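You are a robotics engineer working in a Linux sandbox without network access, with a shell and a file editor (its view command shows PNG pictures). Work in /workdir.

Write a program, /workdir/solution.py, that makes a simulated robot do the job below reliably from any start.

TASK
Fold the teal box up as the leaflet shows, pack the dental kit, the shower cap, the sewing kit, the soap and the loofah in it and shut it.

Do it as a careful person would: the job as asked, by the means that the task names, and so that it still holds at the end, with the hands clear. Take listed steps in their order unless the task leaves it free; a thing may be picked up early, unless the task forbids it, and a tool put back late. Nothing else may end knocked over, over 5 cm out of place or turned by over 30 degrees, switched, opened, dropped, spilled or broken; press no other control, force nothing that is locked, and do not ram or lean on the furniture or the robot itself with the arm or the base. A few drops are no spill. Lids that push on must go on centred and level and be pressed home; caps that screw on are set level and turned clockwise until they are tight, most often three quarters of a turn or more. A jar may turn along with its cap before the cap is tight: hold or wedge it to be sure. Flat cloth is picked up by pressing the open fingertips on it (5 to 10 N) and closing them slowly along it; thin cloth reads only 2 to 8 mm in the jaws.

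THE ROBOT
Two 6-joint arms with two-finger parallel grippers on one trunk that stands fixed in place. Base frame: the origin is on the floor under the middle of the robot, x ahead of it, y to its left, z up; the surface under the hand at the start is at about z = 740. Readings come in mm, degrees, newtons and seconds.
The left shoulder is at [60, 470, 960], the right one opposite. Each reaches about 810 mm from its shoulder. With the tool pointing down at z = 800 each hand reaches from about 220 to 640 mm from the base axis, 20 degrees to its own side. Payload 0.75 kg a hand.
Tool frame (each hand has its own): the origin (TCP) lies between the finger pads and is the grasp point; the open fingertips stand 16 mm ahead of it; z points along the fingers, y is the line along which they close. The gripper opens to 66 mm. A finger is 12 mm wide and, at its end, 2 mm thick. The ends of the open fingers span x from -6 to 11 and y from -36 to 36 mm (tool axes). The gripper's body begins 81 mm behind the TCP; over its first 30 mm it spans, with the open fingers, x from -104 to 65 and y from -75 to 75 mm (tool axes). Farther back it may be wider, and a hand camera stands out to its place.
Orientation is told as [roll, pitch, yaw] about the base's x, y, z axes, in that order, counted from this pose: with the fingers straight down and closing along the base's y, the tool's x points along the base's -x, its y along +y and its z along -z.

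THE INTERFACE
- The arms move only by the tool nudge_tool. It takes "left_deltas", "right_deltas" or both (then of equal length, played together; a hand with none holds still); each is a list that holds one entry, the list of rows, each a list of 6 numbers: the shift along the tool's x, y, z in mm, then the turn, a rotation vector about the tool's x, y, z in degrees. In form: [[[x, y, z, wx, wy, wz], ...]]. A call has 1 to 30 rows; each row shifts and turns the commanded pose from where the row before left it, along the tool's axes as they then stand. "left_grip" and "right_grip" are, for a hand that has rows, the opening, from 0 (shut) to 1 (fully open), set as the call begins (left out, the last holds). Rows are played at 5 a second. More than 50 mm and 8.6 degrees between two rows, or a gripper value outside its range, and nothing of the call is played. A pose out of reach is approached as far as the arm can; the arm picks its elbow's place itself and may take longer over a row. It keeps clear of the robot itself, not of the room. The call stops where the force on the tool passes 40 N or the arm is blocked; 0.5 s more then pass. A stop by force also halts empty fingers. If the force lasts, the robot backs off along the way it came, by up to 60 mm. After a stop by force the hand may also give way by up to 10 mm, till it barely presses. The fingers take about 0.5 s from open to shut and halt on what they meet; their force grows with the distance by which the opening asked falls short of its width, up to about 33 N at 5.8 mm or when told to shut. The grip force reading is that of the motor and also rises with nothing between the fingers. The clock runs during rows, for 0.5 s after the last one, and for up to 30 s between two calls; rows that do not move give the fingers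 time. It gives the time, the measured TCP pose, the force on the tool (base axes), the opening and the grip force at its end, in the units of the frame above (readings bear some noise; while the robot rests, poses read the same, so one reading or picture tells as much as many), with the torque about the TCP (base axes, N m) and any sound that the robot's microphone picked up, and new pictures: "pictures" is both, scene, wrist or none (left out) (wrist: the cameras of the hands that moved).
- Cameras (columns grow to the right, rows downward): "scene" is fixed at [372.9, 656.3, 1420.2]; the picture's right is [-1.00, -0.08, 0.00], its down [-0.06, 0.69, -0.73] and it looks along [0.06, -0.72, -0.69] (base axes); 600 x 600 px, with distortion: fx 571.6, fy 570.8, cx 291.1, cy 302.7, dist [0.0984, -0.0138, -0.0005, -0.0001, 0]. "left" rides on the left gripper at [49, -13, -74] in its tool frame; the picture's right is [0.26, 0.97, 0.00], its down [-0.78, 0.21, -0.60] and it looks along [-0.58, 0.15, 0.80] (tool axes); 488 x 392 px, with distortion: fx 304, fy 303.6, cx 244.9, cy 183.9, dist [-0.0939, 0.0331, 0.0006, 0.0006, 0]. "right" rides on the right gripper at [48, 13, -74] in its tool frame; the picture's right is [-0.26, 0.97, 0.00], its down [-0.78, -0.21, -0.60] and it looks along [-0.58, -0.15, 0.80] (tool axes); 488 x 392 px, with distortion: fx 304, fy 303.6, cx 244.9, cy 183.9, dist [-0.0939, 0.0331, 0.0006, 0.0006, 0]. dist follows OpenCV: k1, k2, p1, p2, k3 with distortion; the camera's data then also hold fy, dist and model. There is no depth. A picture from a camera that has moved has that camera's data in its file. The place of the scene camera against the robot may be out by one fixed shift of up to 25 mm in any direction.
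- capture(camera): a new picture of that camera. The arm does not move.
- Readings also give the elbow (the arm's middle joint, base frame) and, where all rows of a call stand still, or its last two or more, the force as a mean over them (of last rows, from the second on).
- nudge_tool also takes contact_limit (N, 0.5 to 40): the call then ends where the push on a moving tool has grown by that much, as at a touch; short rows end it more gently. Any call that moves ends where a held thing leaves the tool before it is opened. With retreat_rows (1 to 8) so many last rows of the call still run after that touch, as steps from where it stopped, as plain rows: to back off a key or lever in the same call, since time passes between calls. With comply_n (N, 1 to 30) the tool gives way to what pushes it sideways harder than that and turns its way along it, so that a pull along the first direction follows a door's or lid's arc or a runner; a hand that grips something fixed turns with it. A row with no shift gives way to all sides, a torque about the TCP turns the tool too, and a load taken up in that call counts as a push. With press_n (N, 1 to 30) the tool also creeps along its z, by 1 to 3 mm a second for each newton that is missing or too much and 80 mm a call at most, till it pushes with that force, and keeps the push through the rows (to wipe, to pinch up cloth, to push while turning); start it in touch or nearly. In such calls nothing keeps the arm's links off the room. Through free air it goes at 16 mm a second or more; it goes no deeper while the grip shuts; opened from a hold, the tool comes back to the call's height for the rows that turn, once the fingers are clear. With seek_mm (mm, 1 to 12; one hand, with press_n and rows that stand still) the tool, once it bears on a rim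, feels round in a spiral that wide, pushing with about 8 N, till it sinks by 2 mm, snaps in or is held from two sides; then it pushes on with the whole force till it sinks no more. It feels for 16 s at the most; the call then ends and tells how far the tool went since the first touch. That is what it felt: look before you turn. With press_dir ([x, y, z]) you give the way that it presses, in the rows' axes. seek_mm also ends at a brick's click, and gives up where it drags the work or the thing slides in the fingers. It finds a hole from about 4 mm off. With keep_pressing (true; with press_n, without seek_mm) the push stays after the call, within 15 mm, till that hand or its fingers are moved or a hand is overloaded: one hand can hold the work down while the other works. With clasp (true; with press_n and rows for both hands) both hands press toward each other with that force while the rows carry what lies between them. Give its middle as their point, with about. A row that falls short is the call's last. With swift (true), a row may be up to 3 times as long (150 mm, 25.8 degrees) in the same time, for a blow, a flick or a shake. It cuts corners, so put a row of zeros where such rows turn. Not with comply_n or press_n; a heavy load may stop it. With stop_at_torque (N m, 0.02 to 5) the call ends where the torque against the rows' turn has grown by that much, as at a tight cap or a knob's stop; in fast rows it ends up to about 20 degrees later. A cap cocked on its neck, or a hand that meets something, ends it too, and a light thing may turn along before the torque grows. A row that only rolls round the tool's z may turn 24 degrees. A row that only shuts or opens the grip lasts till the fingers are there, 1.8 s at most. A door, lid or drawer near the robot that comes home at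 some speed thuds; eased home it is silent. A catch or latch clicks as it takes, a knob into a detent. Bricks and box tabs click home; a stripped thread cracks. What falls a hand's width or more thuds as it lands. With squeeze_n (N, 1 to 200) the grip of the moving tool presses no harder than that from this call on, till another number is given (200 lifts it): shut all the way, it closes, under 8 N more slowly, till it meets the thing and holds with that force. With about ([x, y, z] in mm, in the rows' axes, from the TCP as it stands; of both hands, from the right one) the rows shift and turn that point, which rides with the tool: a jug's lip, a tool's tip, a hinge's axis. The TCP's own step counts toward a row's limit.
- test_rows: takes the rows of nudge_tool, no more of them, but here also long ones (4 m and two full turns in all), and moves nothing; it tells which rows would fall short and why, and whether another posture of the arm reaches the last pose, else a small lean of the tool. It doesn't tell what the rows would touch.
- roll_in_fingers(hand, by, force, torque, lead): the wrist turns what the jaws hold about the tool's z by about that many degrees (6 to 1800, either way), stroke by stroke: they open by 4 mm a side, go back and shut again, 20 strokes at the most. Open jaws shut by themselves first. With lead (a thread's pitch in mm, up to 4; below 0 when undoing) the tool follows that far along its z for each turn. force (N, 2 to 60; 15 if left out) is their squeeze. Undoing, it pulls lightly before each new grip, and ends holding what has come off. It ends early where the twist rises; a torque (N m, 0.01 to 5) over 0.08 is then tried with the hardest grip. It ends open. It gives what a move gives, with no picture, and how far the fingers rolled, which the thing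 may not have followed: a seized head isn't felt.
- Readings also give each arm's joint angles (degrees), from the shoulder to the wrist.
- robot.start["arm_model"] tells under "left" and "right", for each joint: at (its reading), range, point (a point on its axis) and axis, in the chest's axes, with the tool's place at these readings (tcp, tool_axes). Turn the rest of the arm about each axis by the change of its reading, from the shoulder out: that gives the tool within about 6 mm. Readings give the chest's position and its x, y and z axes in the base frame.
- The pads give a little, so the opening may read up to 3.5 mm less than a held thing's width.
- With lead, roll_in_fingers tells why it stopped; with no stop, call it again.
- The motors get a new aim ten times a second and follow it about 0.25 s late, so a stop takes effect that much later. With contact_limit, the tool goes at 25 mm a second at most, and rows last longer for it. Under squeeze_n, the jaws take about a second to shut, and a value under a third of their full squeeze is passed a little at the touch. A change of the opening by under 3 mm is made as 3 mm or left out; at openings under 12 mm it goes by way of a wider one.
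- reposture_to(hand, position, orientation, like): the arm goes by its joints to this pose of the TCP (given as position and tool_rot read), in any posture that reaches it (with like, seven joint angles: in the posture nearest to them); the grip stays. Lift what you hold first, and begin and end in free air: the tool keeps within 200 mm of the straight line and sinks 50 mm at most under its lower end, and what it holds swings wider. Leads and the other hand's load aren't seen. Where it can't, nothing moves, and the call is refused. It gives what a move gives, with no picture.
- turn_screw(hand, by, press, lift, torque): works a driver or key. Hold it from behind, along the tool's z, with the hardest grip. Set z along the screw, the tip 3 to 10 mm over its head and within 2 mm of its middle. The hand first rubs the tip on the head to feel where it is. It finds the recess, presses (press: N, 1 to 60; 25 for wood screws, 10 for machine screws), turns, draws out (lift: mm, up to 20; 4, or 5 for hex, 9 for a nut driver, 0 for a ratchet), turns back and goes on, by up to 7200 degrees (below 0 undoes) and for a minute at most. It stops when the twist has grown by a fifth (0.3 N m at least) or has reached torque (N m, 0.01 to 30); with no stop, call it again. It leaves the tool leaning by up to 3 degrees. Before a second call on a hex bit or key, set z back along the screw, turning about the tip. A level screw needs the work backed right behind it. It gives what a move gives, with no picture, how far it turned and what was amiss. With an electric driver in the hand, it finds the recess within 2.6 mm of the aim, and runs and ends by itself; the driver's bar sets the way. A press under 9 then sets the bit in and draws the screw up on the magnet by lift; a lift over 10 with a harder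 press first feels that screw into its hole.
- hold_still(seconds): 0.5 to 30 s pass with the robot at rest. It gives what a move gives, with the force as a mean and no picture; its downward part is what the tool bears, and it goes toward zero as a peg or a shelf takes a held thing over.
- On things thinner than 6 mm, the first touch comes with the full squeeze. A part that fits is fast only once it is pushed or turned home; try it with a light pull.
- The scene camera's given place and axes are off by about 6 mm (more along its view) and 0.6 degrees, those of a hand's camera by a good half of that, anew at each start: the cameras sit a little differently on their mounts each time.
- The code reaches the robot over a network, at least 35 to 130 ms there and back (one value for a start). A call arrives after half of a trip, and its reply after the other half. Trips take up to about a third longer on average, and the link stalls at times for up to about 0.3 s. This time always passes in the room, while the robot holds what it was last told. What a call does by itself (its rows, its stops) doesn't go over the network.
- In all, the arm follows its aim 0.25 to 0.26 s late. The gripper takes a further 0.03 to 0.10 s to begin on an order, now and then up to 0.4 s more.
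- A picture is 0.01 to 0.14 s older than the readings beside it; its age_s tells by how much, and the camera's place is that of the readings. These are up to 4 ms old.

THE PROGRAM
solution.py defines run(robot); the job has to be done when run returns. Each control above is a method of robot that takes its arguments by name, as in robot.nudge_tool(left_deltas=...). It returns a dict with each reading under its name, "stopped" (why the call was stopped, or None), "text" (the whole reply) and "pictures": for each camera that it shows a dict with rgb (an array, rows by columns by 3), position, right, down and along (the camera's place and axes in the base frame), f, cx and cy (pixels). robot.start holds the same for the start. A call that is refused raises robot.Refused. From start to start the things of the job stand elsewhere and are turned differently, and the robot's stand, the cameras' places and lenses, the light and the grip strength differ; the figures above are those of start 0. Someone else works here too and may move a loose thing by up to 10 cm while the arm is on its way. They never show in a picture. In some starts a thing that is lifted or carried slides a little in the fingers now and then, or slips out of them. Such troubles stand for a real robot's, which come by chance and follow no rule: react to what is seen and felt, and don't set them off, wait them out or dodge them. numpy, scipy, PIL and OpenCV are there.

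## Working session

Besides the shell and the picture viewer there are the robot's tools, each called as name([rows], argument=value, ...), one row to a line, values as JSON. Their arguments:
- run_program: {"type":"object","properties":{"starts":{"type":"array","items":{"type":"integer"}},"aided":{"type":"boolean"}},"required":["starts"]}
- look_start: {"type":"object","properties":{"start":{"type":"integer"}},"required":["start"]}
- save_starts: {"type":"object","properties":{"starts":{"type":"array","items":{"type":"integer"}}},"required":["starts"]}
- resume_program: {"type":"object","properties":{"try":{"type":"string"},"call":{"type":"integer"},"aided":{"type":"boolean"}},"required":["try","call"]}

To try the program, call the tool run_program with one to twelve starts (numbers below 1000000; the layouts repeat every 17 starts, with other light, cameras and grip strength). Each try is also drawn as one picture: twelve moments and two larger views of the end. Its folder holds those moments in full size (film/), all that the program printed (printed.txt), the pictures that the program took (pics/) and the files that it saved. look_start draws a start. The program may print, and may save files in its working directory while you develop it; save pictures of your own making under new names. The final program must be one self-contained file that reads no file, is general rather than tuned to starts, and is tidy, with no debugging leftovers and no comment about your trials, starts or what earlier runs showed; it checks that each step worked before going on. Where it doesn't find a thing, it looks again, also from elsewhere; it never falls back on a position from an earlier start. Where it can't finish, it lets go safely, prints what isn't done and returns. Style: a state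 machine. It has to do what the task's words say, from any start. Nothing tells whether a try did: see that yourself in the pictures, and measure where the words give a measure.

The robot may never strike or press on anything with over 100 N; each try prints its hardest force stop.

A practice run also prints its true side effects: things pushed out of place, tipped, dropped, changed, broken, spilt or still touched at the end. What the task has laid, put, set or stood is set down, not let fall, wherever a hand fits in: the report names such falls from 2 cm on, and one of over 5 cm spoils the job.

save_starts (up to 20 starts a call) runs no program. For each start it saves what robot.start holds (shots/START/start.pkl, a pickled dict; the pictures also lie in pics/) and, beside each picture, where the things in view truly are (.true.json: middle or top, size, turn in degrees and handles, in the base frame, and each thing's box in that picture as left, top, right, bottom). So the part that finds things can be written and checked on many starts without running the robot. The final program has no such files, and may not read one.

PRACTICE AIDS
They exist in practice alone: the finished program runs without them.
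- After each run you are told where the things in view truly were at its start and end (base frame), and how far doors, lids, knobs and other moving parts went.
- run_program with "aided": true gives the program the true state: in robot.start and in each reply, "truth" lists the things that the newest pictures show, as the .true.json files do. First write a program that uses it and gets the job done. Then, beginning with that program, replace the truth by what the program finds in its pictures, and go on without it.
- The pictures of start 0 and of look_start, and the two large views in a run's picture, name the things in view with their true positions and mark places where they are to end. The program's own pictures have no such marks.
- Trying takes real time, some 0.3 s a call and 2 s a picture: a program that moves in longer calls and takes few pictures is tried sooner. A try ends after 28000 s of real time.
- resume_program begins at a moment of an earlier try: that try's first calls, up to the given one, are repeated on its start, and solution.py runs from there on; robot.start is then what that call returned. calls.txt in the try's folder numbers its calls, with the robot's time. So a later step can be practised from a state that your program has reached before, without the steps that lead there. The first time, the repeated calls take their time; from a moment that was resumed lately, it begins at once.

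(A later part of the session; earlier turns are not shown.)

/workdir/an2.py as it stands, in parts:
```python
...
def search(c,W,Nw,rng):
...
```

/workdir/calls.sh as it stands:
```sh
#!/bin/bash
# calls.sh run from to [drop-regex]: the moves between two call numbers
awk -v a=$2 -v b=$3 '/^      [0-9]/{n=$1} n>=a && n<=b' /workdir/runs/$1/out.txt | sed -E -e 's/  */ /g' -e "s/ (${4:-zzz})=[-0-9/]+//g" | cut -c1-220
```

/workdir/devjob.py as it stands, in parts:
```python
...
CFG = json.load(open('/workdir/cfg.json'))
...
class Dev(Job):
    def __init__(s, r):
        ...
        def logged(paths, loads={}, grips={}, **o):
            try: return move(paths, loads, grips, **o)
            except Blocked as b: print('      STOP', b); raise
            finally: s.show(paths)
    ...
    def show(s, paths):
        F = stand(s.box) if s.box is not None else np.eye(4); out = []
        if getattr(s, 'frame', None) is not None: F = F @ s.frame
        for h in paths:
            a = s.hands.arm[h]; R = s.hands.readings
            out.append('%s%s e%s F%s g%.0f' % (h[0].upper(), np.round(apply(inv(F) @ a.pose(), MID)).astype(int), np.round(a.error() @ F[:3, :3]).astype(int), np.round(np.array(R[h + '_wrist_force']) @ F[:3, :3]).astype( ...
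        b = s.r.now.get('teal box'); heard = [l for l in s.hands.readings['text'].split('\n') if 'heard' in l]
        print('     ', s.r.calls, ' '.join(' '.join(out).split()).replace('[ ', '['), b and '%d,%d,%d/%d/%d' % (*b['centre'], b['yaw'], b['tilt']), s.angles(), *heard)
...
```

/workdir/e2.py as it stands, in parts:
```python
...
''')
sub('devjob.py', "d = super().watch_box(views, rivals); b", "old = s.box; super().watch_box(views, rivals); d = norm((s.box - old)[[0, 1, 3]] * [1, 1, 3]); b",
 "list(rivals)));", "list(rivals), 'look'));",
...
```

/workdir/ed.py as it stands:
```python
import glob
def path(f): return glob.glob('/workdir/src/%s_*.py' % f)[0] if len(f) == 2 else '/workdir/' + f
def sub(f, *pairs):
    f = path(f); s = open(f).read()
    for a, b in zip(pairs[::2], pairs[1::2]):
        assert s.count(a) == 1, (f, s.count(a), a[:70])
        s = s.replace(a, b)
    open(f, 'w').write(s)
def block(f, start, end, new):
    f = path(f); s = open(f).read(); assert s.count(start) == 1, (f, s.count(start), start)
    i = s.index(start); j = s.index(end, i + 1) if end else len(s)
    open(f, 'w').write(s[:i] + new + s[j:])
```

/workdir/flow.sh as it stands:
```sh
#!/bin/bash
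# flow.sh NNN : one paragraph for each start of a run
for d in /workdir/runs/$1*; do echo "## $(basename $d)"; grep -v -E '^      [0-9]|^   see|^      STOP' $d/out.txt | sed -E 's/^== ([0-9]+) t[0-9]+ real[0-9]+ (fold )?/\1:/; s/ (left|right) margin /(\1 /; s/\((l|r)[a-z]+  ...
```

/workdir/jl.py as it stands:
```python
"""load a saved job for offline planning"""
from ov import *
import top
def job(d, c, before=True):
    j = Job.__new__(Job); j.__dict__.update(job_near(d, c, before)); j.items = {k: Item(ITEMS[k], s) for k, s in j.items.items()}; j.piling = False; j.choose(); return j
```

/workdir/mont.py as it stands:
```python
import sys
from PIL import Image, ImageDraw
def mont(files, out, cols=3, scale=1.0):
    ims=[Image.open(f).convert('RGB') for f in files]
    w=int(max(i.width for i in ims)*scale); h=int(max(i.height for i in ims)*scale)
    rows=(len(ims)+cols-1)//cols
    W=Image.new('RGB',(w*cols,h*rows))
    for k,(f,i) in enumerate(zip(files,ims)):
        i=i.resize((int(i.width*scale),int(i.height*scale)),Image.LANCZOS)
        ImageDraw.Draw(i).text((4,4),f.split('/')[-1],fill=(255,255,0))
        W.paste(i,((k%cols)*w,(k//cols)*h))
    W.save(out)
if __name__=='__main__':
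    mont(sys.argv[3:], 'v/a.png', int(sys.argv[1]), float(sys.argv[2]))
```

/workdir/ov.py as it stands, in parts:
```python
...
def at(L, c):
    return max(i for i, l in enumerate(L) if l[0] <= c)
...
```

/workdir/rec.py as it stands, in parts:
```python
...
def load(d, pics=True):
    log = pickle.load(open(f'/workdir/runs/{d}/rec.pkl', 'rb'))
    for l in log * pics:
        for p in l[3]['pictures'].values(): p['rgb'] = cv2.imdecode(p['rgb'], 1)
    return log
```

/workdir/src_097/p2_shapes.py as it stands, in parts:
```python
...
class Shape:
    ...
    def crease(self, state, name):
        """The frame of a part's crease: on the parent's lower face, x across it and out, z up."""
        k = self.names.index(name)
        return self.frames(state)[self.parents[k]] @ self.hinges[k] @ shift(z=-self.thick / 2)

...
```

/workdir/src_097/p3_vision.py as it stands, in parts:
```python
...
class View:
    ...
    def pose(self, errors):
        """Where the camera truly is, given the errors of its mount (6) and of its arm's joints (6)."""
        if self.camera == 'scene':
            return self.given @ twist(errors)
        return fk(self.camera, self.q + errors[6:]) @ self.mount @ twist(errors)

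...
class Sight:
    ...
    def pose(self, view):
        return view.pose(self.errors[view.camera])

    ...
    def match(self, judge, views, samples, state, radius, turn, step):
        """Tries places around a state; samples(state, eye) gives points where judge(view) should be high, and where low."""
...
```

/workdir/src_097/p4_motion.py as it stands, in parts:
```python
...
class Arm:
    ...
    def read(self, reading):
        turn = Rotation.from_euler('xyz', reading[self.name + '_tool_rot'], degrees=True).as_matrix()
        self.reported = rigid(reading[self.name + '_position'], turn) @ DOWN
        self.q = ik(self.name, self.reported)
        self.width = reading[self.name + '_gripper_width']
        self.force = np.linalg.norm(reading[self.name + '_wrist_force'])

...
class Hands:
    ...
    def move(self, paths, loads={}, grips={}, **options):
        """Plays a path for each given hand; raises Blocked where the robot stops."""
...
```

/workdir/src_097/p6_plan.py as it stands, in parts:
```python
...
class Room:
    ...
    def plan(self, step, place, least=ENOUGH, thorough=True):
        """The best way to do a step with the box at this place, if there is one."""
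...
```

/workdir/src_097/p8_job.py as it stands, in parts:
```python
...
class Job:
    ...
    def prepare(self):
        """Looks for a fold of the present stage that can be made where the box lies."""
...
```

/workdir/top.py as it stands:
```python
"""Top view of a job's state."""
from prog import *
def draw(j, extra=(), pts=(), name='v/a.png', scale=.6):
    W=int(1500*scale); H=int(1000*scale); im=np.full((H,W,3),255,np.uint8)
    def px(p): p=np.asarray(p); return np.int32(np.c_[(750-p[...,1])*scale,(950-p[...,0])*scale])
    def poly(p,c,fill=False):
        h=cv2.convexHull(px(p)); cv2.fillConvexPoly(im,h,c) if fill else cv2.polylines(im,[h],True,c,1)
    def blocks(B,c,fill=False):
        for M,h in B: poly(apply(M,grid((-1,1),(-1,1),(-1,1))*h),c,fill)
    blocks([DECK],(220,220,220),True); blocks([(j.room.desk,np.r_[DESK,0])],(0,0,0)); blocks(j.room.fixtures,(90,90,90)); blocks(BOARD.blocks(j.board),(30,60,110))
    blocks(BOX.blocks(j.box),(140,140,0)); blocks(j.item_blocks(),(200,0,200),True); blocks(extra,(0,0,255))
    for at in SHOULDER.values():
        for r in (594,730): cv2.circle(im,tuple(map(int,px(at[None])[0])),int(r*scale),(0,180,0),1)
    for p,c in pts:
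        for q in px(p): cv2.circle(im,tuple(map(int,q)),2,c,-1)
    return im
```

```bash
cd /workdir && ./flow.sh 097 | grep -A1 start120; ./calls.sh 097_start120 208 330 'R|L|rfe|lfe|rbe|lbe' | cut -c1-190 | awk 'NR<22 || (NR>33 && NR<52)'; grep -E '^   see' runs/097_start120/out.txt | head -8 | cut -c1-200
```

```text
## 097_start120
0:survey 25:mv 40:right(r28) 72:mv 84:left(r16) 118:rfe(l16) 147:lfe(l28) 173:rbe(l28) 198:mv 210:lbe(l25) 235:front(r27) 269:front(r28) 303:front(r28) 336:front(r28) 371:front(r28) 404:front(r28) == end 437 t736 real1085  
 212 L[-117 122 86] e[-2 2 1] F[6 -3 -2] g60 R[75 -177 30] e[0 1 -3] F[-3 -5 2] g0 327,37,742/-23/0
 216 R[75 -179 10] e[0 -1 -2] F[0 0 2] g0 327,37,742/-23/0
 217 R[76 -176 4] e[1 2 1] F[-1 -4 3] g0 327,37,742/-23/0
 218 R[76 -176 3] e[1 2 0] F[0 -2 19] g0 327,37,742/-23/0
 220 L[14 -39 87] e[1 -1 2] F[0 0 -4] g60 R[-177 259 3] e[-1 -2 0] F[-1 1 19] g0 327,37,742/-23/0
 221 L[16 -40 60] e[2 -2 -2] F[-1 0 4] g60 R[-177 259 3] e[-1 -2 0] F[0 2 20] g0 327,37,742/-23/0
 222 L[14 -38 40] e[1 -1 2] F[-2 0 3] g60 R[-177 259 3] e[-1 -2 0] F[1 2 21] g0 327,37,742/-23/0
 223 L[14 -38 39] e[1 -1 1] F[-1 0 4] g2 R[-177 259 3] e[-1 -2 0] F[-1 2 21] g0 327,37,742/-23/0
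 225 L[-11 39 40] e[-3 0 2] F[-8 5 -4] g2 R[-177 259 3] e[-1 -2 0] F[-1 2 23] g0 327,37,742/-23/0
 226 L[-11 39 40] e[-3 0 2] F[-8 6 -3] g2 R[-177 259 3] e[-1 -2 0] F[1 2 22] g0 327,37,742/-23/0
 227 L[-41 0 40] e[-1 0 2] F[-6 4 -3] g2 R[-177 259 3] e[-1 -2 0] F[0 2 21] g0 327,37,742/-23/0
 228 L[-40 1 40] e[0 1 2] F[-2 1 0] g30 R[-177 259 3] e[-1 -2 0] F[1 2 21] g0 327,37,742/-23/0
 229 L[-41 1 96] e[-1 1 1] F[0 0 -4] g30 R[-177 259 3] e[-1 -2 0] F[0 2 22] g0 327,37,742/-23/0
 230 R[76 -176 3] e[0 2 0] F[1 -1 3] g0 327,37,742/-23/0
 231 R[75 -179 68] e[0 -1 0] F[1 0 -4] g0 327,36,742/-23/0
 232 L[-169 99 217] e[-3 2 -1] F[6 -4 -1] g66 R[6 -28 277] e[-2 -3 -3] F[0 3 -3] g66 327,36,742/-23/0
 see 235 box [329.4 35.7 -23.2 0. ] err [ 2.4 -0.3] -0.2 tilt 0 moved 1
== 235 t449 real741 fold front right margin 27
 237 L[-2 57 36] e[-2 2 0] F[2 0 3] g0 R[4 -177 47] e[-2 -2 -3] F[0 1 3] g66 327,36,742/-23/0
 241 L[-1 57 14] e[-1 2 0] F[-6 2 4] g0 327,36,742/-23/0
 242 L[-1 53 6] e[-1 -2 1] F[-5 2 3] g0 327,36,742/-23/0
 256 R[-3 6 32] e[-3 -1 0] F[-10 2 -4] g66 L[-140 5 4] e[2 -1 -2] F[-6 -7 25] g0 327,36,741/-23/0
 257 R[-4 6 32] e[-3 -1 -1] F[-9 3 -4] g66 L[-140 5 4] e[2 -1 -2] F[-6 -6 25] g0 327,36,741/-23/0
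 258 R[40 9 21] e[3 1 -2] F[-7 2 -5] g66 L[-140 5 4] e[2 -1 -2] F[-2 -1 26] g0 327,36,741/-23/0
 259 R[22 11 20] e[-5 2 3] F[4 -1 2] g66 L[-140 5 4] e[2 -1 -2] F[-3 1 20] g0 327,36,741/-23/0
 260 R[12 9 38] e[-9 1 8] F[-1 0 -5] g66 L[-140 5 4] e[2 -1 -2] F[-6 -3 23] g0 327,36,741/-23/0
 261 R[-10 9 66] e[-5 1 4] F[6 -2 1] g66 L[-140 5 4] e[2 -1 -2] F[-5 -3 23] g0 327,36,741/-23/0
 262 R[34 9 34] e[0 1 -1] F[5 -2 2] g66 L[-140 5 4] e[2 -1 -2] F[-1 -7 25] g0 327,36,741/-23/0
 263 R[39 10 116] e[1 2 -1] F[0 0 -5] g66 L[-140 5 4] e[2 -1 -2] F[-1 -6 26] g0 327,36,741/-23/0
 264 L[0 52 5] e[0 -3 -1] F[-3 1 2] g0 327,35,742/-23/0
 265 L[-2 52 71] e[-2 -3 0] F[1 -1 -6] g0 327,35,742/-23/0
 266 L[-109 47 154] e[-4 -3 0] F[4 -2 -3] g66 R[-70 -106 220] e[2 -4 0] F[1 2 -4] g66 327,35,742/-23/0
 see 269 box [329.8 34.3 -23.2 0. ] err [ 2.8 -0.7] -0.2 tilt 0 moved 1
== 269 t499 real803 fold front right margin 28
 270 L[0 57 36] e[0 2 0] F[1 1 1] g0 R[6 -178 46] e[0 -3 -3] F[1 1 2] g66 327,35,742/-23/0
 274 L[-2 57 16] e[-2 2 1] F[-5 2 2] g0 327,35,742/-23/0
 275 L[-1 54 6] e[-1 -1 0] F[-6 2 3] g0 327,35,742/-23/0
 276 L[-1 54 4] e[-1 -1 -2] F[-7 2 27] g0 327,35,741/-23/0
 278 R[90 13 46] e[2 1 -3] F[3 -1 1] g66 L[-141 5 4] e[1 -1 -2] F[-2 -6 26] g0 327,35,741/-23/0
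   see 25 dental kit True [ 278.5 -441.8  748.   -21.2] ('err', array([ 3.5, -1.8]), np.float64(0.8), 758.0, 0)
   see 25 shower cap True [ 353.6 -383.6  748.   -21.7] ('err', array([ 3.6, -1.6]), np.float64(0.3), 758.0, 0)
   see 25 sewing kit True [ 264.7 -347.3  748.   -22.1] ('err', array([ 3.7, -1.3]), np.float64(-0.1), 756.0, 0)
   see 25 soap True [ 388.5 -301.   740.   -21. ] ('err', array([ 5.5, -1. ]), np.float64(1.0), 757.0, 0)
   see 25 loofah True [ 299.5 -273.1  740.   -22.2] ('err', array([ 6.5, -8.1]), np.float64(-0.2), 759.0, 0)
   see 25 dental kit True [ 278.5 -441.8  748.   -21.2] ('err', array([ 3.5, -1.8]), np.float64(0.8), 758.0, 0)
   see 25 shower cap True [ 353.6 -383.6  748.   -21.8] ('err', array([ 3.6, -1.6]), np.float64(0.2), 758.0, 0)
   see 25 sewing kit True [ 264.7 -347.3  748.   -22.1] ('err', array([ 3.7, -1.3]), np.float64(-0.1), 756.0, 0)
```

```bash
cd /workdir && f() { ./calls.sh $1 $2 $3 'R|L|rfe|lfe|rbe|lbe' | sed -E 's/ g66 L.* g0//' | cut -c1-150; }; f 097_start120 243 256; echo; f 097_start120 278 289; echo; f 097_start120 312 323; echo; n=$(grep 'fold front' runs/097_start126/out.txt | awk '{print $2}'); f 097_start126 $((n+7)) $((n+21))
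```

```text
 243 L[-2 54 4] e[-2 -1 -2] F[-1 2 26] g0 327,36,741/-23/0
 245 R[87 11 48] e[-1 -1 -2] F[5 0 0] 327,36,741/-23/0
 246 R[84 12 17] e[0 0 0] F[5 0 2] 327,36,741/-23/0
 247 R[82 12 5] e[-1 0 1] F[5 0 6] 327,36,741/-23/0
 248 R[82 12 5] e[-1 0 1] F[5 0 11] 327,36,741/-23/0
 249 R[83 11 4] e[6 -1 0] F[10 -1 14] 327,36,741/-23/0
 250 R[76 11 4] e[1 -1 0] F[17 -1 13] 327,36,741/-23/0
 251 R[76 12 5] e[1 -1 0] F[9 -1 10] 327,36,741/-23/0
 252 R[76 13 5] e[1 -1 -1] F[17 -3 9] 327,36,741/-23/0 fr=2
 253 R[74 2 6] e[0 0 -1] F[15 -2 3] 327,36,741/-23/0 fr=2
 254 R[58 1 42] e[-6 0 2] F[4 0 0] 327,36,741/-23/0
 255 R[32 -3 42] e[-5 -2 1] F[9 -2 1] 327,36,741/-23/0
 256 R[-3 6 32] e[-3 -1 0] F[-10 2 -4] 327,36,741/-23/0

 278 R[90 13 46] e[2 1 -3] F[3 -1 1] 327,35,741/-23/0
 279 R[84 12 17] e[0 0 1] F[2 0 3] 327,35,741/-23/0
 280 R[84 12 5] e[1 -1 0] F[6 0 7] 327,35,741/-23/0
 281 R[84 12 5] e[1 -1 0] F[7 -1 13] 327,35,741/-23/0
 282 R[84 12 4] e[6 -1 0] F[14 -2 14] 327,35,741/-23/0
 283 R[76 12 5] e[2 -1 0] F[16 -1 17] 327,35,741/-23/0
 284 R[75 13 5] e[1 -1 0] F[9 -1 6] 327,35,741/-23/0
 285 R[76 14 5] e[1 0 -1] F[16 -2 8] 327,35,741/-23/0 fr=2
 286 R[74 2 6] e[0 0 -1] F[16 -2 3] 328,35,741/-23/0 fr=2
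 287 R[58 2 41] e[-6 0 1] F[5 -2 1] 328,35,741/-23/0
 288 R[32 -2 42] e[-5 -2 1] F[9 -2 0] 328,35,741/-23/0
 289 R[-3 6 31] e[-3 -1 -1] F[-10 2 -4] 328,35,741/-23/0

 312 R[92 13 45] e[3 0 -4] F[3 -1 1] 328,34,741/-23/0
 313 R[85 12 18] e[0 -1 1] F[5 0 3] 328,34,741/-23/0
 314 R[83 14 5] e[-1 2 0] F[7 -2 8] 328,34,741/-23/0
 315 R[83 14 5] e[-1 2 0] F[7 -1 15] 328,34,741/-23/0
 316 R[83 13 4] e[5 1 0] F[15 -2 14] 328,34,741/-23/0
 317 R[78 13 4] e[3 1 0] F[19 -1 20] 328,34,741/-23/0
 318 R[76 14 5] e[1 1 0] F[13 0 12] 328,34,741/-23/0
 319 R[76 15 5] e[1 1 -1] F[18 -3 12] 328,34,741/-23/0 fr=2
 320 R[74 4 6] e[0 1 -1] F[15 -2 2] 328,34,741/-23/0 fr=2
 321 R[61 2 38] e[-4 0 -2] F[4 -1 1] 328,34,741/-23/0
 322 R[32 -2 41] e[-6 -1 0] F[9 -2 1] 328,34,741/-23/0
 323 R[-4 6 31] e[-4 -1 -1] F[-10 2 -4] 328,34,741/-23/0

 211 R[2 52 7] e[2 -3 1] F[5 8 4] g0 378,166,742/-177/0
 212 R[2 53 3] e[2 -2 -3] F[-5 -5 22] g0 377,166,741/-177/0
 214 L[93 -7 47] e[4 4 -2] F[0 -1 -2] g66 R[-139 -4 3] e[2 2 -3] F[2 -1 22] g0 377,166,741/-177/0
 215 L[86 -7 14] e[1 4 -3] F[1 0 2] g66 R[-139 -4 3] e[2 2 -3] F[2 -1 22] g0 377,166,741/-177/0
 216 L[81 -16 6] e[-2 -5 2] F[1 2 3] g66 R[-139 -4 3] e[2 2 -3] F[2 -1 21] g0 377,165,741/-177/0
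 217 L[81 -16 5] e[-2 -5 1] F[1 3 3] g66 R[-139 -4 3] e[2 2 -3] F[2 -1 21] g0 377,165,741/-177/0
 218 L[77 -16 6] e[-1 -5 2] F[3 5 2] g66 R[-139 -4 3] e[2 2 -3] F[2 -1 22] g0 377,165,741/-177/0
 219 L[76 -16 6] e[1 -4 1] F[8 4 3] g66 R[-139 -4 3] e[2 2 -3] F[1 -5 21] g0 377,165,741/-177/0
 220 L[76 -17 6] e[1 -5 0] F[9 6 2] g66 R[-139 -4 3] e[2 2 -3] F[1 -5 23] g0 377,165,741/-177/0
 221 L[76 -17 7] e[1 -4 1] F[10 5 3] g66 R[-139 -4 3] e[2 2 -3] F[0 -6 21] g0 377,165,741/-177/0 fr=2
 222 L[74 -6 9] e[0 -5 1] F[9 5 1] g66 R[-139 -4 3] e[2 2 -3] F[2 -7 21] g0 377,165,741/-177/0 fr=3
 223 L[64 -5 44] e[0 -5 4] F[7 0 -5] g66 R[-139 -4 3] e[2 2 -3] F[2 -6 21] g0 377,165,741/-177/0 fr=14 to=12 in=10
 224 L[32 -2 45] e[-6 -4 4] F[8 4 6] g66 R[-139 -4 3] e[2 2 -3] F[3 -4 19] g0 377,165,741/-177/0 to=70 in=14
 225 L[-8 -8 37] e[-8 -2 4] F[-3 -6 -1] g66 R[-139 -4 3] e[2 2 -3] F[-3 0 21] g0 377,165,741/-177/0 to=121 in=11
```

```bash
cd /workdir && cat fronts.py; cat > t1.py <<'E'
import glob,re,sys
for f in sorted(glob.glob('runs/09[1247]_*/out.txt')+glob.glob('runs/089_*/out.txt')):
    L=open(f).read().split('\n')
    for i,l in enumerate(L):
        if 'fold front' in l:
            rows=[]
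            for m in L[i+1:]:
                if m.startswith('=='): break
                g=re.match(r'\s+(\d+) ([LR])\[(.*?)\] e\[(.*?)\] F\[(.*?)\] g6\d [LR]\[-1',m)
                if g: rows.append((g[3].split(),g[4].split(),g[5].split(),(re.search(r'fr=(-?\d+)',m) or [0,'0'])[1]))
            if len(rows)>10: print(f[5:17],l.split()[1],l.split()[6][0],' | '.join('%s,%s F%s,%s f%s'%(r[0][0],r[0][2],r[2][0],r[2][2],r[3]) for r in [rows[1]]+rows[2:4]+rows[5:10]))
E
python3 t1.py
```

```text
import sys, glob, re
for d in sorted(sum((glob.glob('runs/%s*' % a) for a in sys.argv[1:]), [])):
    try: T = open(d + '/out.txt').read()
    except OSError: continue
    for part in T.split('\n== ')[1:]:
        head = part.split('\n')[0].split()
        if head[3:5] == ['fold', 'front']:
            h = head[5][0].upper()
            L = [l for l in part.split('\n') if re.match(r'      \d', l) and 'L[' in l and 'R[' in l][:-1]
            A = ['/'.join((re.findall(k + r'=(-?\d+)', l) or ['0'])[0] for k in ('fr', 'to', 'in')) for l in L]
            E = [re.findall(h + r'\[[^]]*\] e(\[[^]]*\])', l)[0] for l in L]
            print(d[5:], head[0], h, head[7], *A[-10:-7], *E[-9:-7], '|', A[-6], A[-3], A[-1], *[l[:40] for l in part.split('\n') if l.startswith('front')])
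089_start70/ 259 r 82,17 F4,3 f0 | 83,5 F4,2 f0 | 83,3 F5,8 f0 | 77,4 F11,9 f0 | 76,5 F4,6 f0 | 76,6 F5,5 f2 | 77,6 F12,5 f2 | 69,37 F14,3 f10
089_start71/ 240 l 83,19 F3,3 f0 | 82,5 F1,4 f0 | 82,4 F-6,13 f0 | 75,5 F25,0 f0 | 74,4 F24,-1 f0 | 74,6 F18,0 f2 | 73,6 F20,-4 f2 | 63,40 F17,-1 f12
089_start73/ 283 l 83,17 F1,3 f0 | 81,8 F1,8 f0 | 81,8 F1,14 f0 | 80,8 F9,10 f0 | 76,9 F7,2 f0 | 76,10 F6,2 f2 | 77,10 F8,9 f0 | 70,41 F9,-4 f10
089_start74/ 230 l 83,15 F0,3 f0 | 83,6 F1,4 f0 | 83,5 F2,9 f0 | 76,5 F9,5 f0 | 77,5 F7,2 f0 | 77,7 F8,1 f2 | 75,7 F5,-5 f2 | 66,40 F7,-4 f13
089_start76/ 236 l 84,16 F1,3 f0 | 84,6 F1,3 f0 | 84,6 F1,8 f0 | 74,6 F7,-2 f0 | 74,6 F5,4 f0 | 74,6 F5,2 f2 | 73,7 F7,-5 f2 | 64,40 F7,-3 f14
089_start77/ 247 l 83,16 F0,3 f0 | 81,6 F1,6 f0 | 81,6 F0,13 f0 | 73,6 F6,-2 f0 | 74,7 F7,-2 f0 | 74,9 F7,-2 f2 | 75,9 F7,6 f0 | 67,41 F8,-4 f11
089_start78/ 273 l 83,17 F0,2 f0 | 82,6 F0,4 f0 | 82,5 F2,11 f0 | 74,6 F10,1 f0 | 74,7 F8,3 f0 | 73,8 F9,1 f2 | 74,8 F10,-2 f2 | 66,40 F9,-2 f12
089_start80/ 274 l 87,14 F1,2 f0 | 81,6 F3,3 f0 | 80,6 F-1,8 f0 | 77,6 F10,6 f0 | 77,5 F11,2 f0 | 77,6 F12,2 f0 | 75,9 F11,2 f3 | 66,42 F8,-2 f12
091_start79/ 218 l 86,17 F1,2 f0 | 85,6 F1,6 f0 | 85,6 F3,15 f0 | 76,7 F10,1 f0 | 77,8 F11,1 f0 | 77,9 F10,3 f2 | 77,9 F11,-2 f0 | 70,41 F11,-2 f12
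091_start81/ 242 r 86,17 F0,3 f0 | 84,7 F2,4 f0 | 84,7 F1,11 f0 | 80,7 F7,7 f0 | 77,8 F4,0 f0 | 77,9 F5,1 f2 | 78,10 F8,2 f2 | 69,43 F11,3 f12
091_start82/ 246 l 85,16 F1,2 f0 | 81,7 F1,2 f0 | 81,3 F1,6 f0 | 74,4 F7,6 f0 | 74,5 F7,-1 f0 | 74,6 F5,-1 f2 | 75,6 F7,5 f2 | 68,38 F8,-4 f12
091_start84/ 237 l 83,16 F0,2 f0 | 83,4 F-1,5 f0 | 83,4 F0,9 f0 | 76,4 F9,1 f0 | 75,5 F10,-1 f0 | 75,6 F9,-2 f2 | 75,6 F9,-4 f2 | 67,39 F9,-3 f12
091_start87/ 263 r 82,19 F2,2 f0 | 81,4 F4,4 f0 | 81,4 F6,14 f0 | 78,4 F13,14 f0 | 74,5 F4,4 f0 | 74,6 F5,7 f0 | 75,6 F14,8 f0 | 68,36 F16,4 f10
091_start93/ 250 r 83,17 F-1,3 f0 | 82,5 F3,2 f0 | 82,5 F0,10 f0 | 76,5 F9,8 f0 | 74,6 F3,4 f0 | 74,7 F3,4 f0 | 75,7 F11,4 f0 | 68,39 F12,3 f12
091_start94/ 287 l 83,14 F0,2 f0 | 83,6 F-2,6 f0 | 83,6 F0,13 f0 | 76,7 F10,1 f0 | 76,7 F10,3 f0 | 76,9 F9,3 f2 | 76,9 F9,0 f0 | 69,41 F10,-3 f12
091_start97/ 277 l 84,16 F0,2 f0 | 84,6 F2,3 f0 | 84,4 F1,5 f0 | 74,4 F7,3 f0 | 74,5 F4,-3 f0 | 74,6 F4,-1 f2 | 75,6 F7,2 f2 | 68,38 F7,-4 f12
092_start104 252 r 82,17 F5,2 f0 | 84,5 F5,3 f0 | 84,5 F3,8 f0 | 75,5 F11,8 f0 | 75,6 F2,3 f0 | 75,7 F2,2 f2 | 76,7 F13,6 f2 | 68,39 F14,3 f11
092_start108 252 l 84,16 F0,3 f0 | 81,4 F0,4 f0 | 81,4 F0,11 f0 | 80,5 F9,10 f0 | 75,6 F6,-1 f0 | 75,7 F6,4 f2 | 76,7 F7,5 f0 | 69,40 F8,-4 f11
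092_start110 278 l 86,14 F-1,3 f0 | 82,6 F0,7 f0 | 82,6 F2,18 f0 | 75,7 F6,-6 f0 | 75,7 F7,3 f2 | 75,7 F7,2 f2 | 73,11 F6,-3 f4 | 63,43 F6,-4 f14
092_start111 297 l 85,16 F0,2 f0 | 83,5 F0,5 f0 | 83,5 F0,9 f0 | 75,5 F5,8 f0 | 75,6 F7,4 f0 | 75,6 F7,1 f2 | 74,8 F6,-4 f3 | 65,40 F6,-3 f13
092_start114 262 l 84,13 F0,3 f0 | 83,6 F0,4 f0 | 82,5 F0,7 f0 | 76,5 F8,5 f0 | 76,5 F8,2 f0 | 76,5 F8,2 f2 | 74,7 F5,-6 f2 | 65,41 F7,-3 f13
092_start127 243 l 83,17 F2,3 f0 | 82,5 F-3,3 f0 | 82,5 F-8,15 f0 | 74,5 F22,-1 f0 | 74,5 F22,-1 f0 | 74,6 F13,-2 f2 | 72,5 F20,-4 f2 | 63,39 F17,-2 f12
092_start128 269 l 83,14 F-3,2 f0 | 83,8 F0,4 f0 | 83,6 F-1,10 f0 | 75,6 F8,0 f0 | 75,7 F9,-1 f0 | 76,9 F11,-1 f2 | 76,8 F10,-4 f0 | 67,42 F9,-3 f13
092_start131 261 l 91,49 F-4,0 f0 | 83,17 F1,3 f0 | 85,5 F1,3 f0 | 81,5 F5,-1 f0 | 77,5 F9,3 f0 | 76,6 F10,3 f0 | 76,7 F9,4 f2 | 76,7 F10,-2 f2
094_start122 227 r 84,18 F5,3 f0 | 82,5 F7,6 f0 | 82,5 F3,15 f0 | 75,5 F12,10 f0 | 74,7 F5,6 f0 | 74,8 F4,7 f2 | 75,7 F17,7 f2 | 66,39 F18,4 f9
094_start124 292 r 86,17 F0,3 f0 | 83,5 F3,3 f0 | 83,5 F3,9 f0 | 76,5 F10,7 f0 | 76,6 F3,2 f0 | 76,8 F4,3 f2 | 77,8 F10,4 f0 | 70,40 F13,3 f11
094_start124 325 r 52,41 F-1,2 f28 | 29,38 F6,2 f28 | 14,40 F8,2 f28 | -1,37 F1,9 f23 | 39,20 F0,2 f20 | 14,18 F3,3 f22 | 5,32 F1,-7 f41 | -11,52 F2,-9 f70
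094_start129 274 l 83,14 F0,2 f0 | 84,5 F0,6 f0 | 84,5 F1,13 f0 | 76,6 F11,-1 f0 | 76,6 F5,4 f0 | 76,6 F5,3 f2 | 74,7 F9,-4 f2 | 65,41 F10,-2 f13
094_start130 221 l 84,16 F1,3 f0 | 84,6 F-3,6 f0 | 84,6 F2,13 f0 | 75,7 F8,3 f0 | 74,8 F10,2 f0 | 74,9 F10,4 f2 | 75,9 F9,1 f2 | 67,41 F11,-3 f12
094_start132 244 r 81,17 F0,3 f0 | 82,8 F2,3 f0 | 82,5 F1,8 f0 | 73,5 F6,3 f0 | 73,6 F3,2 f0 | 74,7 F4,2 f2 | 74,7 F10,2 f2 | 66,42 F10,3 f12
094_start133 245 l 84,15 F0,3 f0 | 82,8 F0,3 f0 | 82,4 F0,6 f0 | 76,5 F9,-2 f0 | 76,4 F6,4 f0 | 76,5 F6,2 f2 | 74,7 F7,-4 f2 | 66,39 F7,-2 f12
094_start135 232 l 84,15 F0,3 f0 | 81,5 F0,3 f0 | 81,5 F1,9 f0 | 76,5 F8,9 f0 | 76,5 F8,2 f0 | 76,5 F8,2 f2 | 74,7 F6,-5 f2 | 66,40 F7,-4 f13
094_start145 255 r 85,18 F0,3 f0 | 84,6 F3,4 f0 | 84,6 F2,12 f0 | 77,6 F8,6 f0 | 77,8 F5,4 f0 | 77,9 F4,5 f2 | 78,9 F8,5 f2 | 71,38 F9,2 f11
097_start119 229 l 84,17 F0,3 f0 | 83,4 F1,4 f0 | 83,3 F1,12 f0 | 80,4 F11,11 f0 | 76,4 F7,4 f0 | 76,4 F7,2 f2 | 74,6 F7,-5 f2 | 63,39 F5,-4 f13
097_start120 235 r 84,17 F5,2 f0 | 82,5 F5,6 f0 | 82,5 F5,11 f0 | 76,4 F17,13 f0 | 76,5 F9,10 f0 | 76,5 F17,9 f2 | 74,6 F15,3 f2 | 58,42 F4,0 f0
097_start120 269 r 84,17 F2,3 f0 | 84,5 F6,7 f0 | 84,5 F7,13 f0 | 76,5 F16,17 f0 | 75,5 F9,6 f0 | 76,5 F16,8 f2 | 74,6 F16,3 f2 | 58,41 F5,1 f0
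097_start120 303 r 85,18 F5,3 f0 | 83,5 F7,8 f0 | 83,5 F7,15 f0 | 78,4 F19,20 f0 | 76,5 F13,12 f0 | 76,5 F18,12 f2 | 74,6 F15,2 f2 | 61,38 F4,1 f0
097_start120 336 r 85,17 F6,3 f0 | 82,5 F4,4 f0 | 82,5 F7,16 f0 | 77,4 F18,21 f0 | 75,5 F8,9 f0 | 75,5 F16,6 f2 | 74,6 F16,3 f2 | 60,38 F2,0 f0
097_start120 371 r 84,17 F5,3 f0 | 84,5 F6,6 f0 | 84,5 F4,13 f0 | 76,5 F17,19 f0 | 75,5 F15,8 f0 | 75,5 F14,3 f2 | 73,8 F13,2 f3 | 57,43 F5,1 f0
097_start120 404 r 84,18 F4,2 f0 | 83,5 F5,6 f0 | 83,5 F5,13 f0 | 76,5 F14,11 f0 | 75,5 F16,10 f0 | 76,5 F14,7 f2 | 74,8 F15,3 f3 | 57,42 F5,1 f0
097_start121 252 r 84,16 F1,3 f0 | 82,7 F5,4 f0 | 82,3 F1,7 f0 | 75,4 F13,8 f0 | 75,5 F4,5 f0 | 75,6 F3,4 f2 | 76,6 F13,6 f2 | 68,38 F15,4 f11
097_start123 195 r 83,16 F6,4 f0 | 84,5 F6,3 f0 | 83,4 F4,7 f0 | 76,4 F18,9 f0 | 76,3 F17,6 f0 | 77,4 F16,6 f2 | 75,7 F17,3 f3 | 64,41 F17,3 f12
097_start125 255 l 85,15 F0,3 f0 | 82,6 F1,2 f0 | 82,5 F1,8 f0 | 76,5 F8,6 f0 | 76,5 F10,4 f0 | 77,6 F9,3 f2 | 75,7 F9,1 f2 | 66,40 F7,-4 f12
097_start126 204 l 93,47 F0,-2 f0 | 86,14 F1,2 f0 | 81,6 F1,3 f0 | 77,6 F3,2 f0 | 76,6 F8,3 f0 | 76,6 F9,2 f0 | 76,7 F10,3 f2 | 74,9 F9,1 f3
097_start134 207 r 83,17 F4,3 f0 | 85,6 F8,11 f0 | 85,6 F10,20 f0 | 76,6 F13,10 f0 | 76,8 F16,12 f0 | 76,9 F15,11 f2 | 76,9 F16,5 f2 | 66,42 F17,4 f9
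097_start144 257 r 85,17 F4,2 f0 | 82,5 F5,3 f0 | 81,5 F2,12 f0 | 75,5 F11,9 f0 | 75,6 F3,5 f0 | 75,8 F6,6 f2 | 77,7 F13,9 f2 | 68,40 F14,2 f11
```

```bash
cd /workdir && python3 - <<'E'
from ed import *
sub('devjob.py', '''            try: return move(paths, loads, grips, **o)
''', '''            if CFG.get('split') and s.r.calls in CFG['split'] and not o.get('inner'):
                begin = {h: s.hands.arm[h].load.copy() for h in paths}; n = len(next(iter(paths.values())))
                for i in range(n):
                    r = move({h: p[i:i + 1] for h, p in paths.items()}, {h: begin[h] + (np.array(loads[h]) - begin[h]) * (i + 1) / n for h in paths}, grips, pictures='wrist' if i < 3 else None, **o); s.show(paths)
                return r
            try: return move(paths, loads, grips, **o)
''')
E
echo '{"troubles": 10, "folds": 0, "real": 3600, "resume": ["097_start120/job235"], "split": [253]}' > cfg.json
```

```text
(no output)
```

resume_program(try="097_start120", call=235, aided=true)

```text
start 120: the program ran to its end; ended at 504 s after 43 calls; force stops 0; side effects: none; picture: runs/098_start120/film.png
truly, at the start (base frame, mm): teal box middle [349.0, 67.0, 741.0], turned -27.0 degrees; dental kit middle [275.0, -440.0, 758.0], turned 158.0 degrees; teal box inside top [350.0, 69.0, 743.0], turned -27.0 degrees; shower cap middle [350.0, -382.0, 758.0], turned 158.0 degrees; sewing kit middle [261.0, -346.0, 756.0], turned 158.0 degrees; soap middle [383.0, -300.0, 757.0], turned 158.0 degrees; loofah middle [293.0, -265.0, 759.0], turned 158.0 degrees; teal box front wall middle [299.0, -33.0, 741.0], turned to -0.0 degrees (shut 90.0, open 0.0); teal box wall top middle [286.0, -59.0, 741.0], turned to -0.0 degrees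 (shut 90.0, open 0.0); teal box inner wall middle [273.0, -84.0, 741.0], turned to -0.0 degrees (shut 90.0, open 0.0); teal box left front ear middle [185.0, 23.0, 741.0], turned to -0.0 degrees (shut 90.0, open 0.0); teal box right front ear middle [412.0, -90.0, 741.0], turned to -0.0 degrees (shut 90.0, open 0.0); teal box left side middle [235.0, 124.0, 741.0], turned to 0.0 degrees (shut 90.0, open 0.0); teal box right side middle [463.0, 10.0, 741.0], turned to 0.0 degrees (shut 90.0, open 0.0); teal box back wall middle [399.0, 167.0, 741.0], turned to -0.0 degrees (shut 90.0, open 0.0); teal box left back ear middle [286.0, 224.0, 741.0], turned to 0.0 degrees (shut 90.0, open 0.0)
truly, at the end (base frame, mm): teal box middle [327.0, 35.0, 742.0], turned -23.0 degrees; dental kit middle [275.0, -440.0, 758.0], turned 158.0 degrees; teal box inside top [328.0, 37.0, 743.0], turned -23.0 degrees; shower cap middle [350.0, -382.0, 758.0], turned 158.0 degrees; sewing kit middle [261.0, -346.0, 756.0], turned 158.0 degrees; soap middle [383.0, -300.0, 757.0], turned 158.0 degrees; loofah middle [293.0, -265.0, 759.0], turned 158.0 degrees; teal box left back ear middle [293.0, 140.0, 767.0], turned to 90.4 degrees (shut 90.0, open 0.0); teal box left side middle [234.0, 75.0, 767.0], turned to 90.0 degrees (shut 90.0, open 0.0); teal box left front ear middle [228.0, -13.0, 767.0], turned to 88.8 degrees (shut 90.0, open 0.0); teal box back wall middle [371.0, 139.0, 742.0], turned to -0.0 degrees (shut 90.0, open 0.0); teal box right back ear middle [427.0, 83.0, 767.0], turned to 90.6 degrees (shut 90.0, open 0.0); teal box left lid wing middle [307.0, 286.0, 742.0], turned to 0.2 degrees (shut 90.0, open 0.0); teal box front wall middle [283.0, -68.0, 742.0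], turned to 0.2 degrees (shut 90.0, open 0.0); teal box wall top middle [271.0, -94.0, 742.0], turned to -0.2 degrees (shut 90.0, open 0.0); teal box right front ear middle [361.0, -70.0, 767.0], turned to 89.2 degrees (shut 90.0, open 0.0)
truly, parts that move: teal box front wall turns from 90 (shut) to 0 (open) degrees: -0 at the start, -1.2 to 8.4 on the way, 0.2 at the end; teal box wall top turns from 90 (shut) to 0 (open) degrees: -0 at the start, -0.2 to 9.1 on the way, -0.2 at the end; teal box inner wall turns from 90 (shut) to 0 (open) degrees: -0 at the start, -0 to 8.4 on the way, -0 at the end; teal box left front ear turns from 90 (shut) to 0 (open) degrees: -0 at the start, -78.8 to 156.2 on the way, 88.8 at the end; teal box right front ear turns from 90 (shut) to 0 (open) degrees: -0 at the start, -77.3 to 158.1 on the way, 89.2 at the end; teal box left side turns from 90 (shut) to 0 (open) degrees: 0 at the start, 0 to 161.2 on the way, 90 at the end; teal box right side turns from 90 (shut) to 0 (open) degrees: 0 at the start, 0 to 160.7 on the way, 89.7 at the end; teal box back wall turns from 90 (shut) to 0 (open) degrees: -0 at the start, -0.7 to 0.1 on the way, -0 at the end
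```

```bash
cd /workdir; cat > fc.sh <<'E'
#!/bin/bash
./calls.sh $1 $2 $3 'R|L|rfe|lfe|rbe|lbe' | sed -E 's/ g66 [LR].* g0//' | cut -c1-150
E
chmod +x fc.sh; ./fc.sh 098_start120 243 270
```

```text
 243 L[-1 54 4] e[-1 -1 -2] F[-3 2 26] g0 327,36,741/-23/0
 245 R[88 11 47] e[0 -2 -2] F[2 -1 2] 327,36,741/-23/0
 246 R[84 13 17] e[0 0 0] F[4 0 3] 327,36,741/-23/0
 247 R[84 12 5] e[1 0 0] F[8 -1 8] 327,36,741/-23/0
 248 R[84 12 4] e[1 0 0] F[6 -1 14] 327,36,741/-23/0
 249 R[83 11 4] e[6 -1 0] F[14 -1 12] 327,36,741/-23/0
 250 R[76 11 5] e[1 -1 0] F[17 -1 12] 327,36,741/-23/0
 251 R[76 12 5] e[1 -1 0] F[9 0 11] 327,36,741/-23/0
 252 R[76 13 5] e[1 -1 -1] F[17 -3 12] 327,36,741/-23/0 fr=2
 253 R[74 2 6] e[0 0 -1] F[16 -3 3] 327,36,741/-23/0 fr=2
 254 R[74 2 8] e[1 -1 -2] F[-1 2 -6] 327,36,741/-23/0 fr=3
 255 R[74 2 12] e[1 -1 -2] F[-2 1 -6] 327,36,741/-23/0 fr=4 to=2
 256 R[74 3 15] e[1 0 -2] F[-2 1 -6] 327,36,741/-23/0 fr=4 to=2 in=2
 257 R[73 2 20] e[1 -1 -1] F[7 0 -6] 327,36,741/-23/0 fr=6 to=4 in=3
 258 R[72 2 23] e[1 0 -2] F[7 -1 -6] 327,36,741/-23/0 fr=6 to=5 in=5
 259 R[71 2 27] e[1 0 -2] F[8 -1 -6] 327,36,741/-23/0 fr=8 to=6 in=6
 260 R[69 2 31] e[1 -1 -1] F[17 -2 3] 327,36,741/-23/0 fr=8 to=9 in=8
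 261 R[69 2 32] e[3 -1 -4] F[17 -3 -3] 327,36,741/-23/0 fr=8 to=9 in=8
 262 R[56 2 44] e[-8 0 4] F[6 -3 1] 327,36,741/-23/0
 263 R[31 -1 42] e[-6 -1 1] F[8 -1 1] 327,36,741/-23/0
 264 R[-4 6 31] e[-3 -1 -1] F[-10 2 -4] 327,36,741/-23/0
 265 R[-2 6 30] e[-1 -1 -2] F[-5 1 -4] 327,36,741/-23/0
 266 R[40 8 21] e[3 0 -2] F[-6 2 -5] 327,36,741/-23/0
 267 R[22 9 20] e[-5 0 3] F[4 -1 3] 327,36,741/-23/0
 268 R[13 11 38] e[-8 2 8] F[0 0 -5] 327,36,741/-23/0
 269 R[-10 9 66] e[-6 1 4] F[5 0 1] 327,36,741/-23/0
 270 R[34 8 35] e[1 0 0] F[6 -1 2] 327,36,741/-23/0
```

```bash
cd /workdir && ls runs/098_start120/pics/*.png | tr '\n' ' '; python3 mont.py 2 1.6 $(ls runs/098_start120/pics/*right.png | sed -n 2,5p); cat > t1.py <<'E'
from ov import *
from jl import job
for d,c0,cs in (('097_start120',235,range(249,255)),('097_start134',207,[225]),('097_start123',195,[213]),('097_start126',204,[222])):
    j=job(d,c0); L=rec.load(d,False); j.prepare(); h=j.plan.hand; print(d,h,j.plan.stroke.flip,j.hands.arm[h].offsets)
    for c in cs:
        r=L[at(L,c)][3]; a=j.hands.arm[h]; a.read(r); F=inv(BOX.crease(j.box,'front'))@a.pose()
        print(c,a.q,'x',F[:3,0].round(2).tolist(),'z',F[:3,2].round(2).tolist(),r[h+'_wrist_torque'],r[h+'_gripper_width'])
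E
python3 t1.py
```

```text
runs/098_start120/pics/268_scene.png runs/098_start120/pics/271_right.png runs/098_start120/pics/272_left.png runs/098_start120/pics/273_scene.png runs/098_start120/pics/277_right.png runs/098_start120/pics/287_left.png runs/098_start120/pics/287_right.png runs/098_start120/pics/288_left.png runs/098_start120/pics/288_right.png runs/098_start120/pics/289_left.png runs/098_start120/pics/289_right.png runs/098_start120/pics/310_right.png runs/098_start120/pics/311_left.png runs/098_start120/pics/312_scene.png 097_start120 right 180 [ 0.8 -0.1  0.3 -2.3 -1.6 -1.8]
249 [ 60.2  29.1 112.4  -3.9  34.5 100.2] x [-0.16, -0.99, -0.05] z [-0.09, 0.07, -0.99] [-0.5, 0.38, 0.12] 66.0
250 [ 60.3  29.5 111.5  -4.   34.1 100.2] x [-0.16, -0.99, -0.05] z [-0.11, 0.07, -0.99] [-0.43, 0.42, 0.08] 66.0
251 [ 54.   29.4 112.2  17.9  33.8  76.9] x [-0.16, -0.98, 0.14] z [-0.15, -0.12, -0.98] [-0.3, 0.06, 0.2] 66.0
252 [ 49.6  30.9 111.1  31.3  37.9  62.7] x [-0.16, -0.95, 0.28] z [-0.16, -0.25, -0.95] [-0.34, 0.04, 0.18] 66.0
253 [ 50.7  33.1 106.   28.1  45.8  48.6] x [0.16, -0.95, 0.28] z [-0.07, -0.29, -0.95] [-0.14, 0.2, -0.13] 66.0
254 [52.4 31.6 98.9 21.7 55.5 56.3] x [0.17, -0.95, 0.27] z [-0.01, -0.27, -0.96] [0.11, -0.11, -0.06] 66.0
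097_start134 right 0 [ 0.5 -0.1 -0.4 -1.1  2.9  0.5]
225 [  44.8   32.8  106.4   25.4   43.9 -139.8] x [-0.14, 0.95, -0.28] z [-0.08, -0.29, -0.95] [-0.24, 0.03, -0.25] 65.9
097_start123 right 180 [ 0.4  0.4 -0.2 -1.3  0.8 -2.7]
213 [51.7 34.7 92.4 18.9 58.3 54.7] x [0.16, -0.95, 0.27] z [0.0, -0.27, -0.96] [0.01, -0.06, -0.13] 65.9
097_start126 left 0 [ 0.2 -0.  -0.   0.6  2.5  3.4]
222 [-18.5  29.7 112.4 -14.1  50.6  -7.4] x [0.15, 0.95, 0.28] z [-0.08, 0.3, -0.95] [0.02, -0.14, 0.11] 65.9
```

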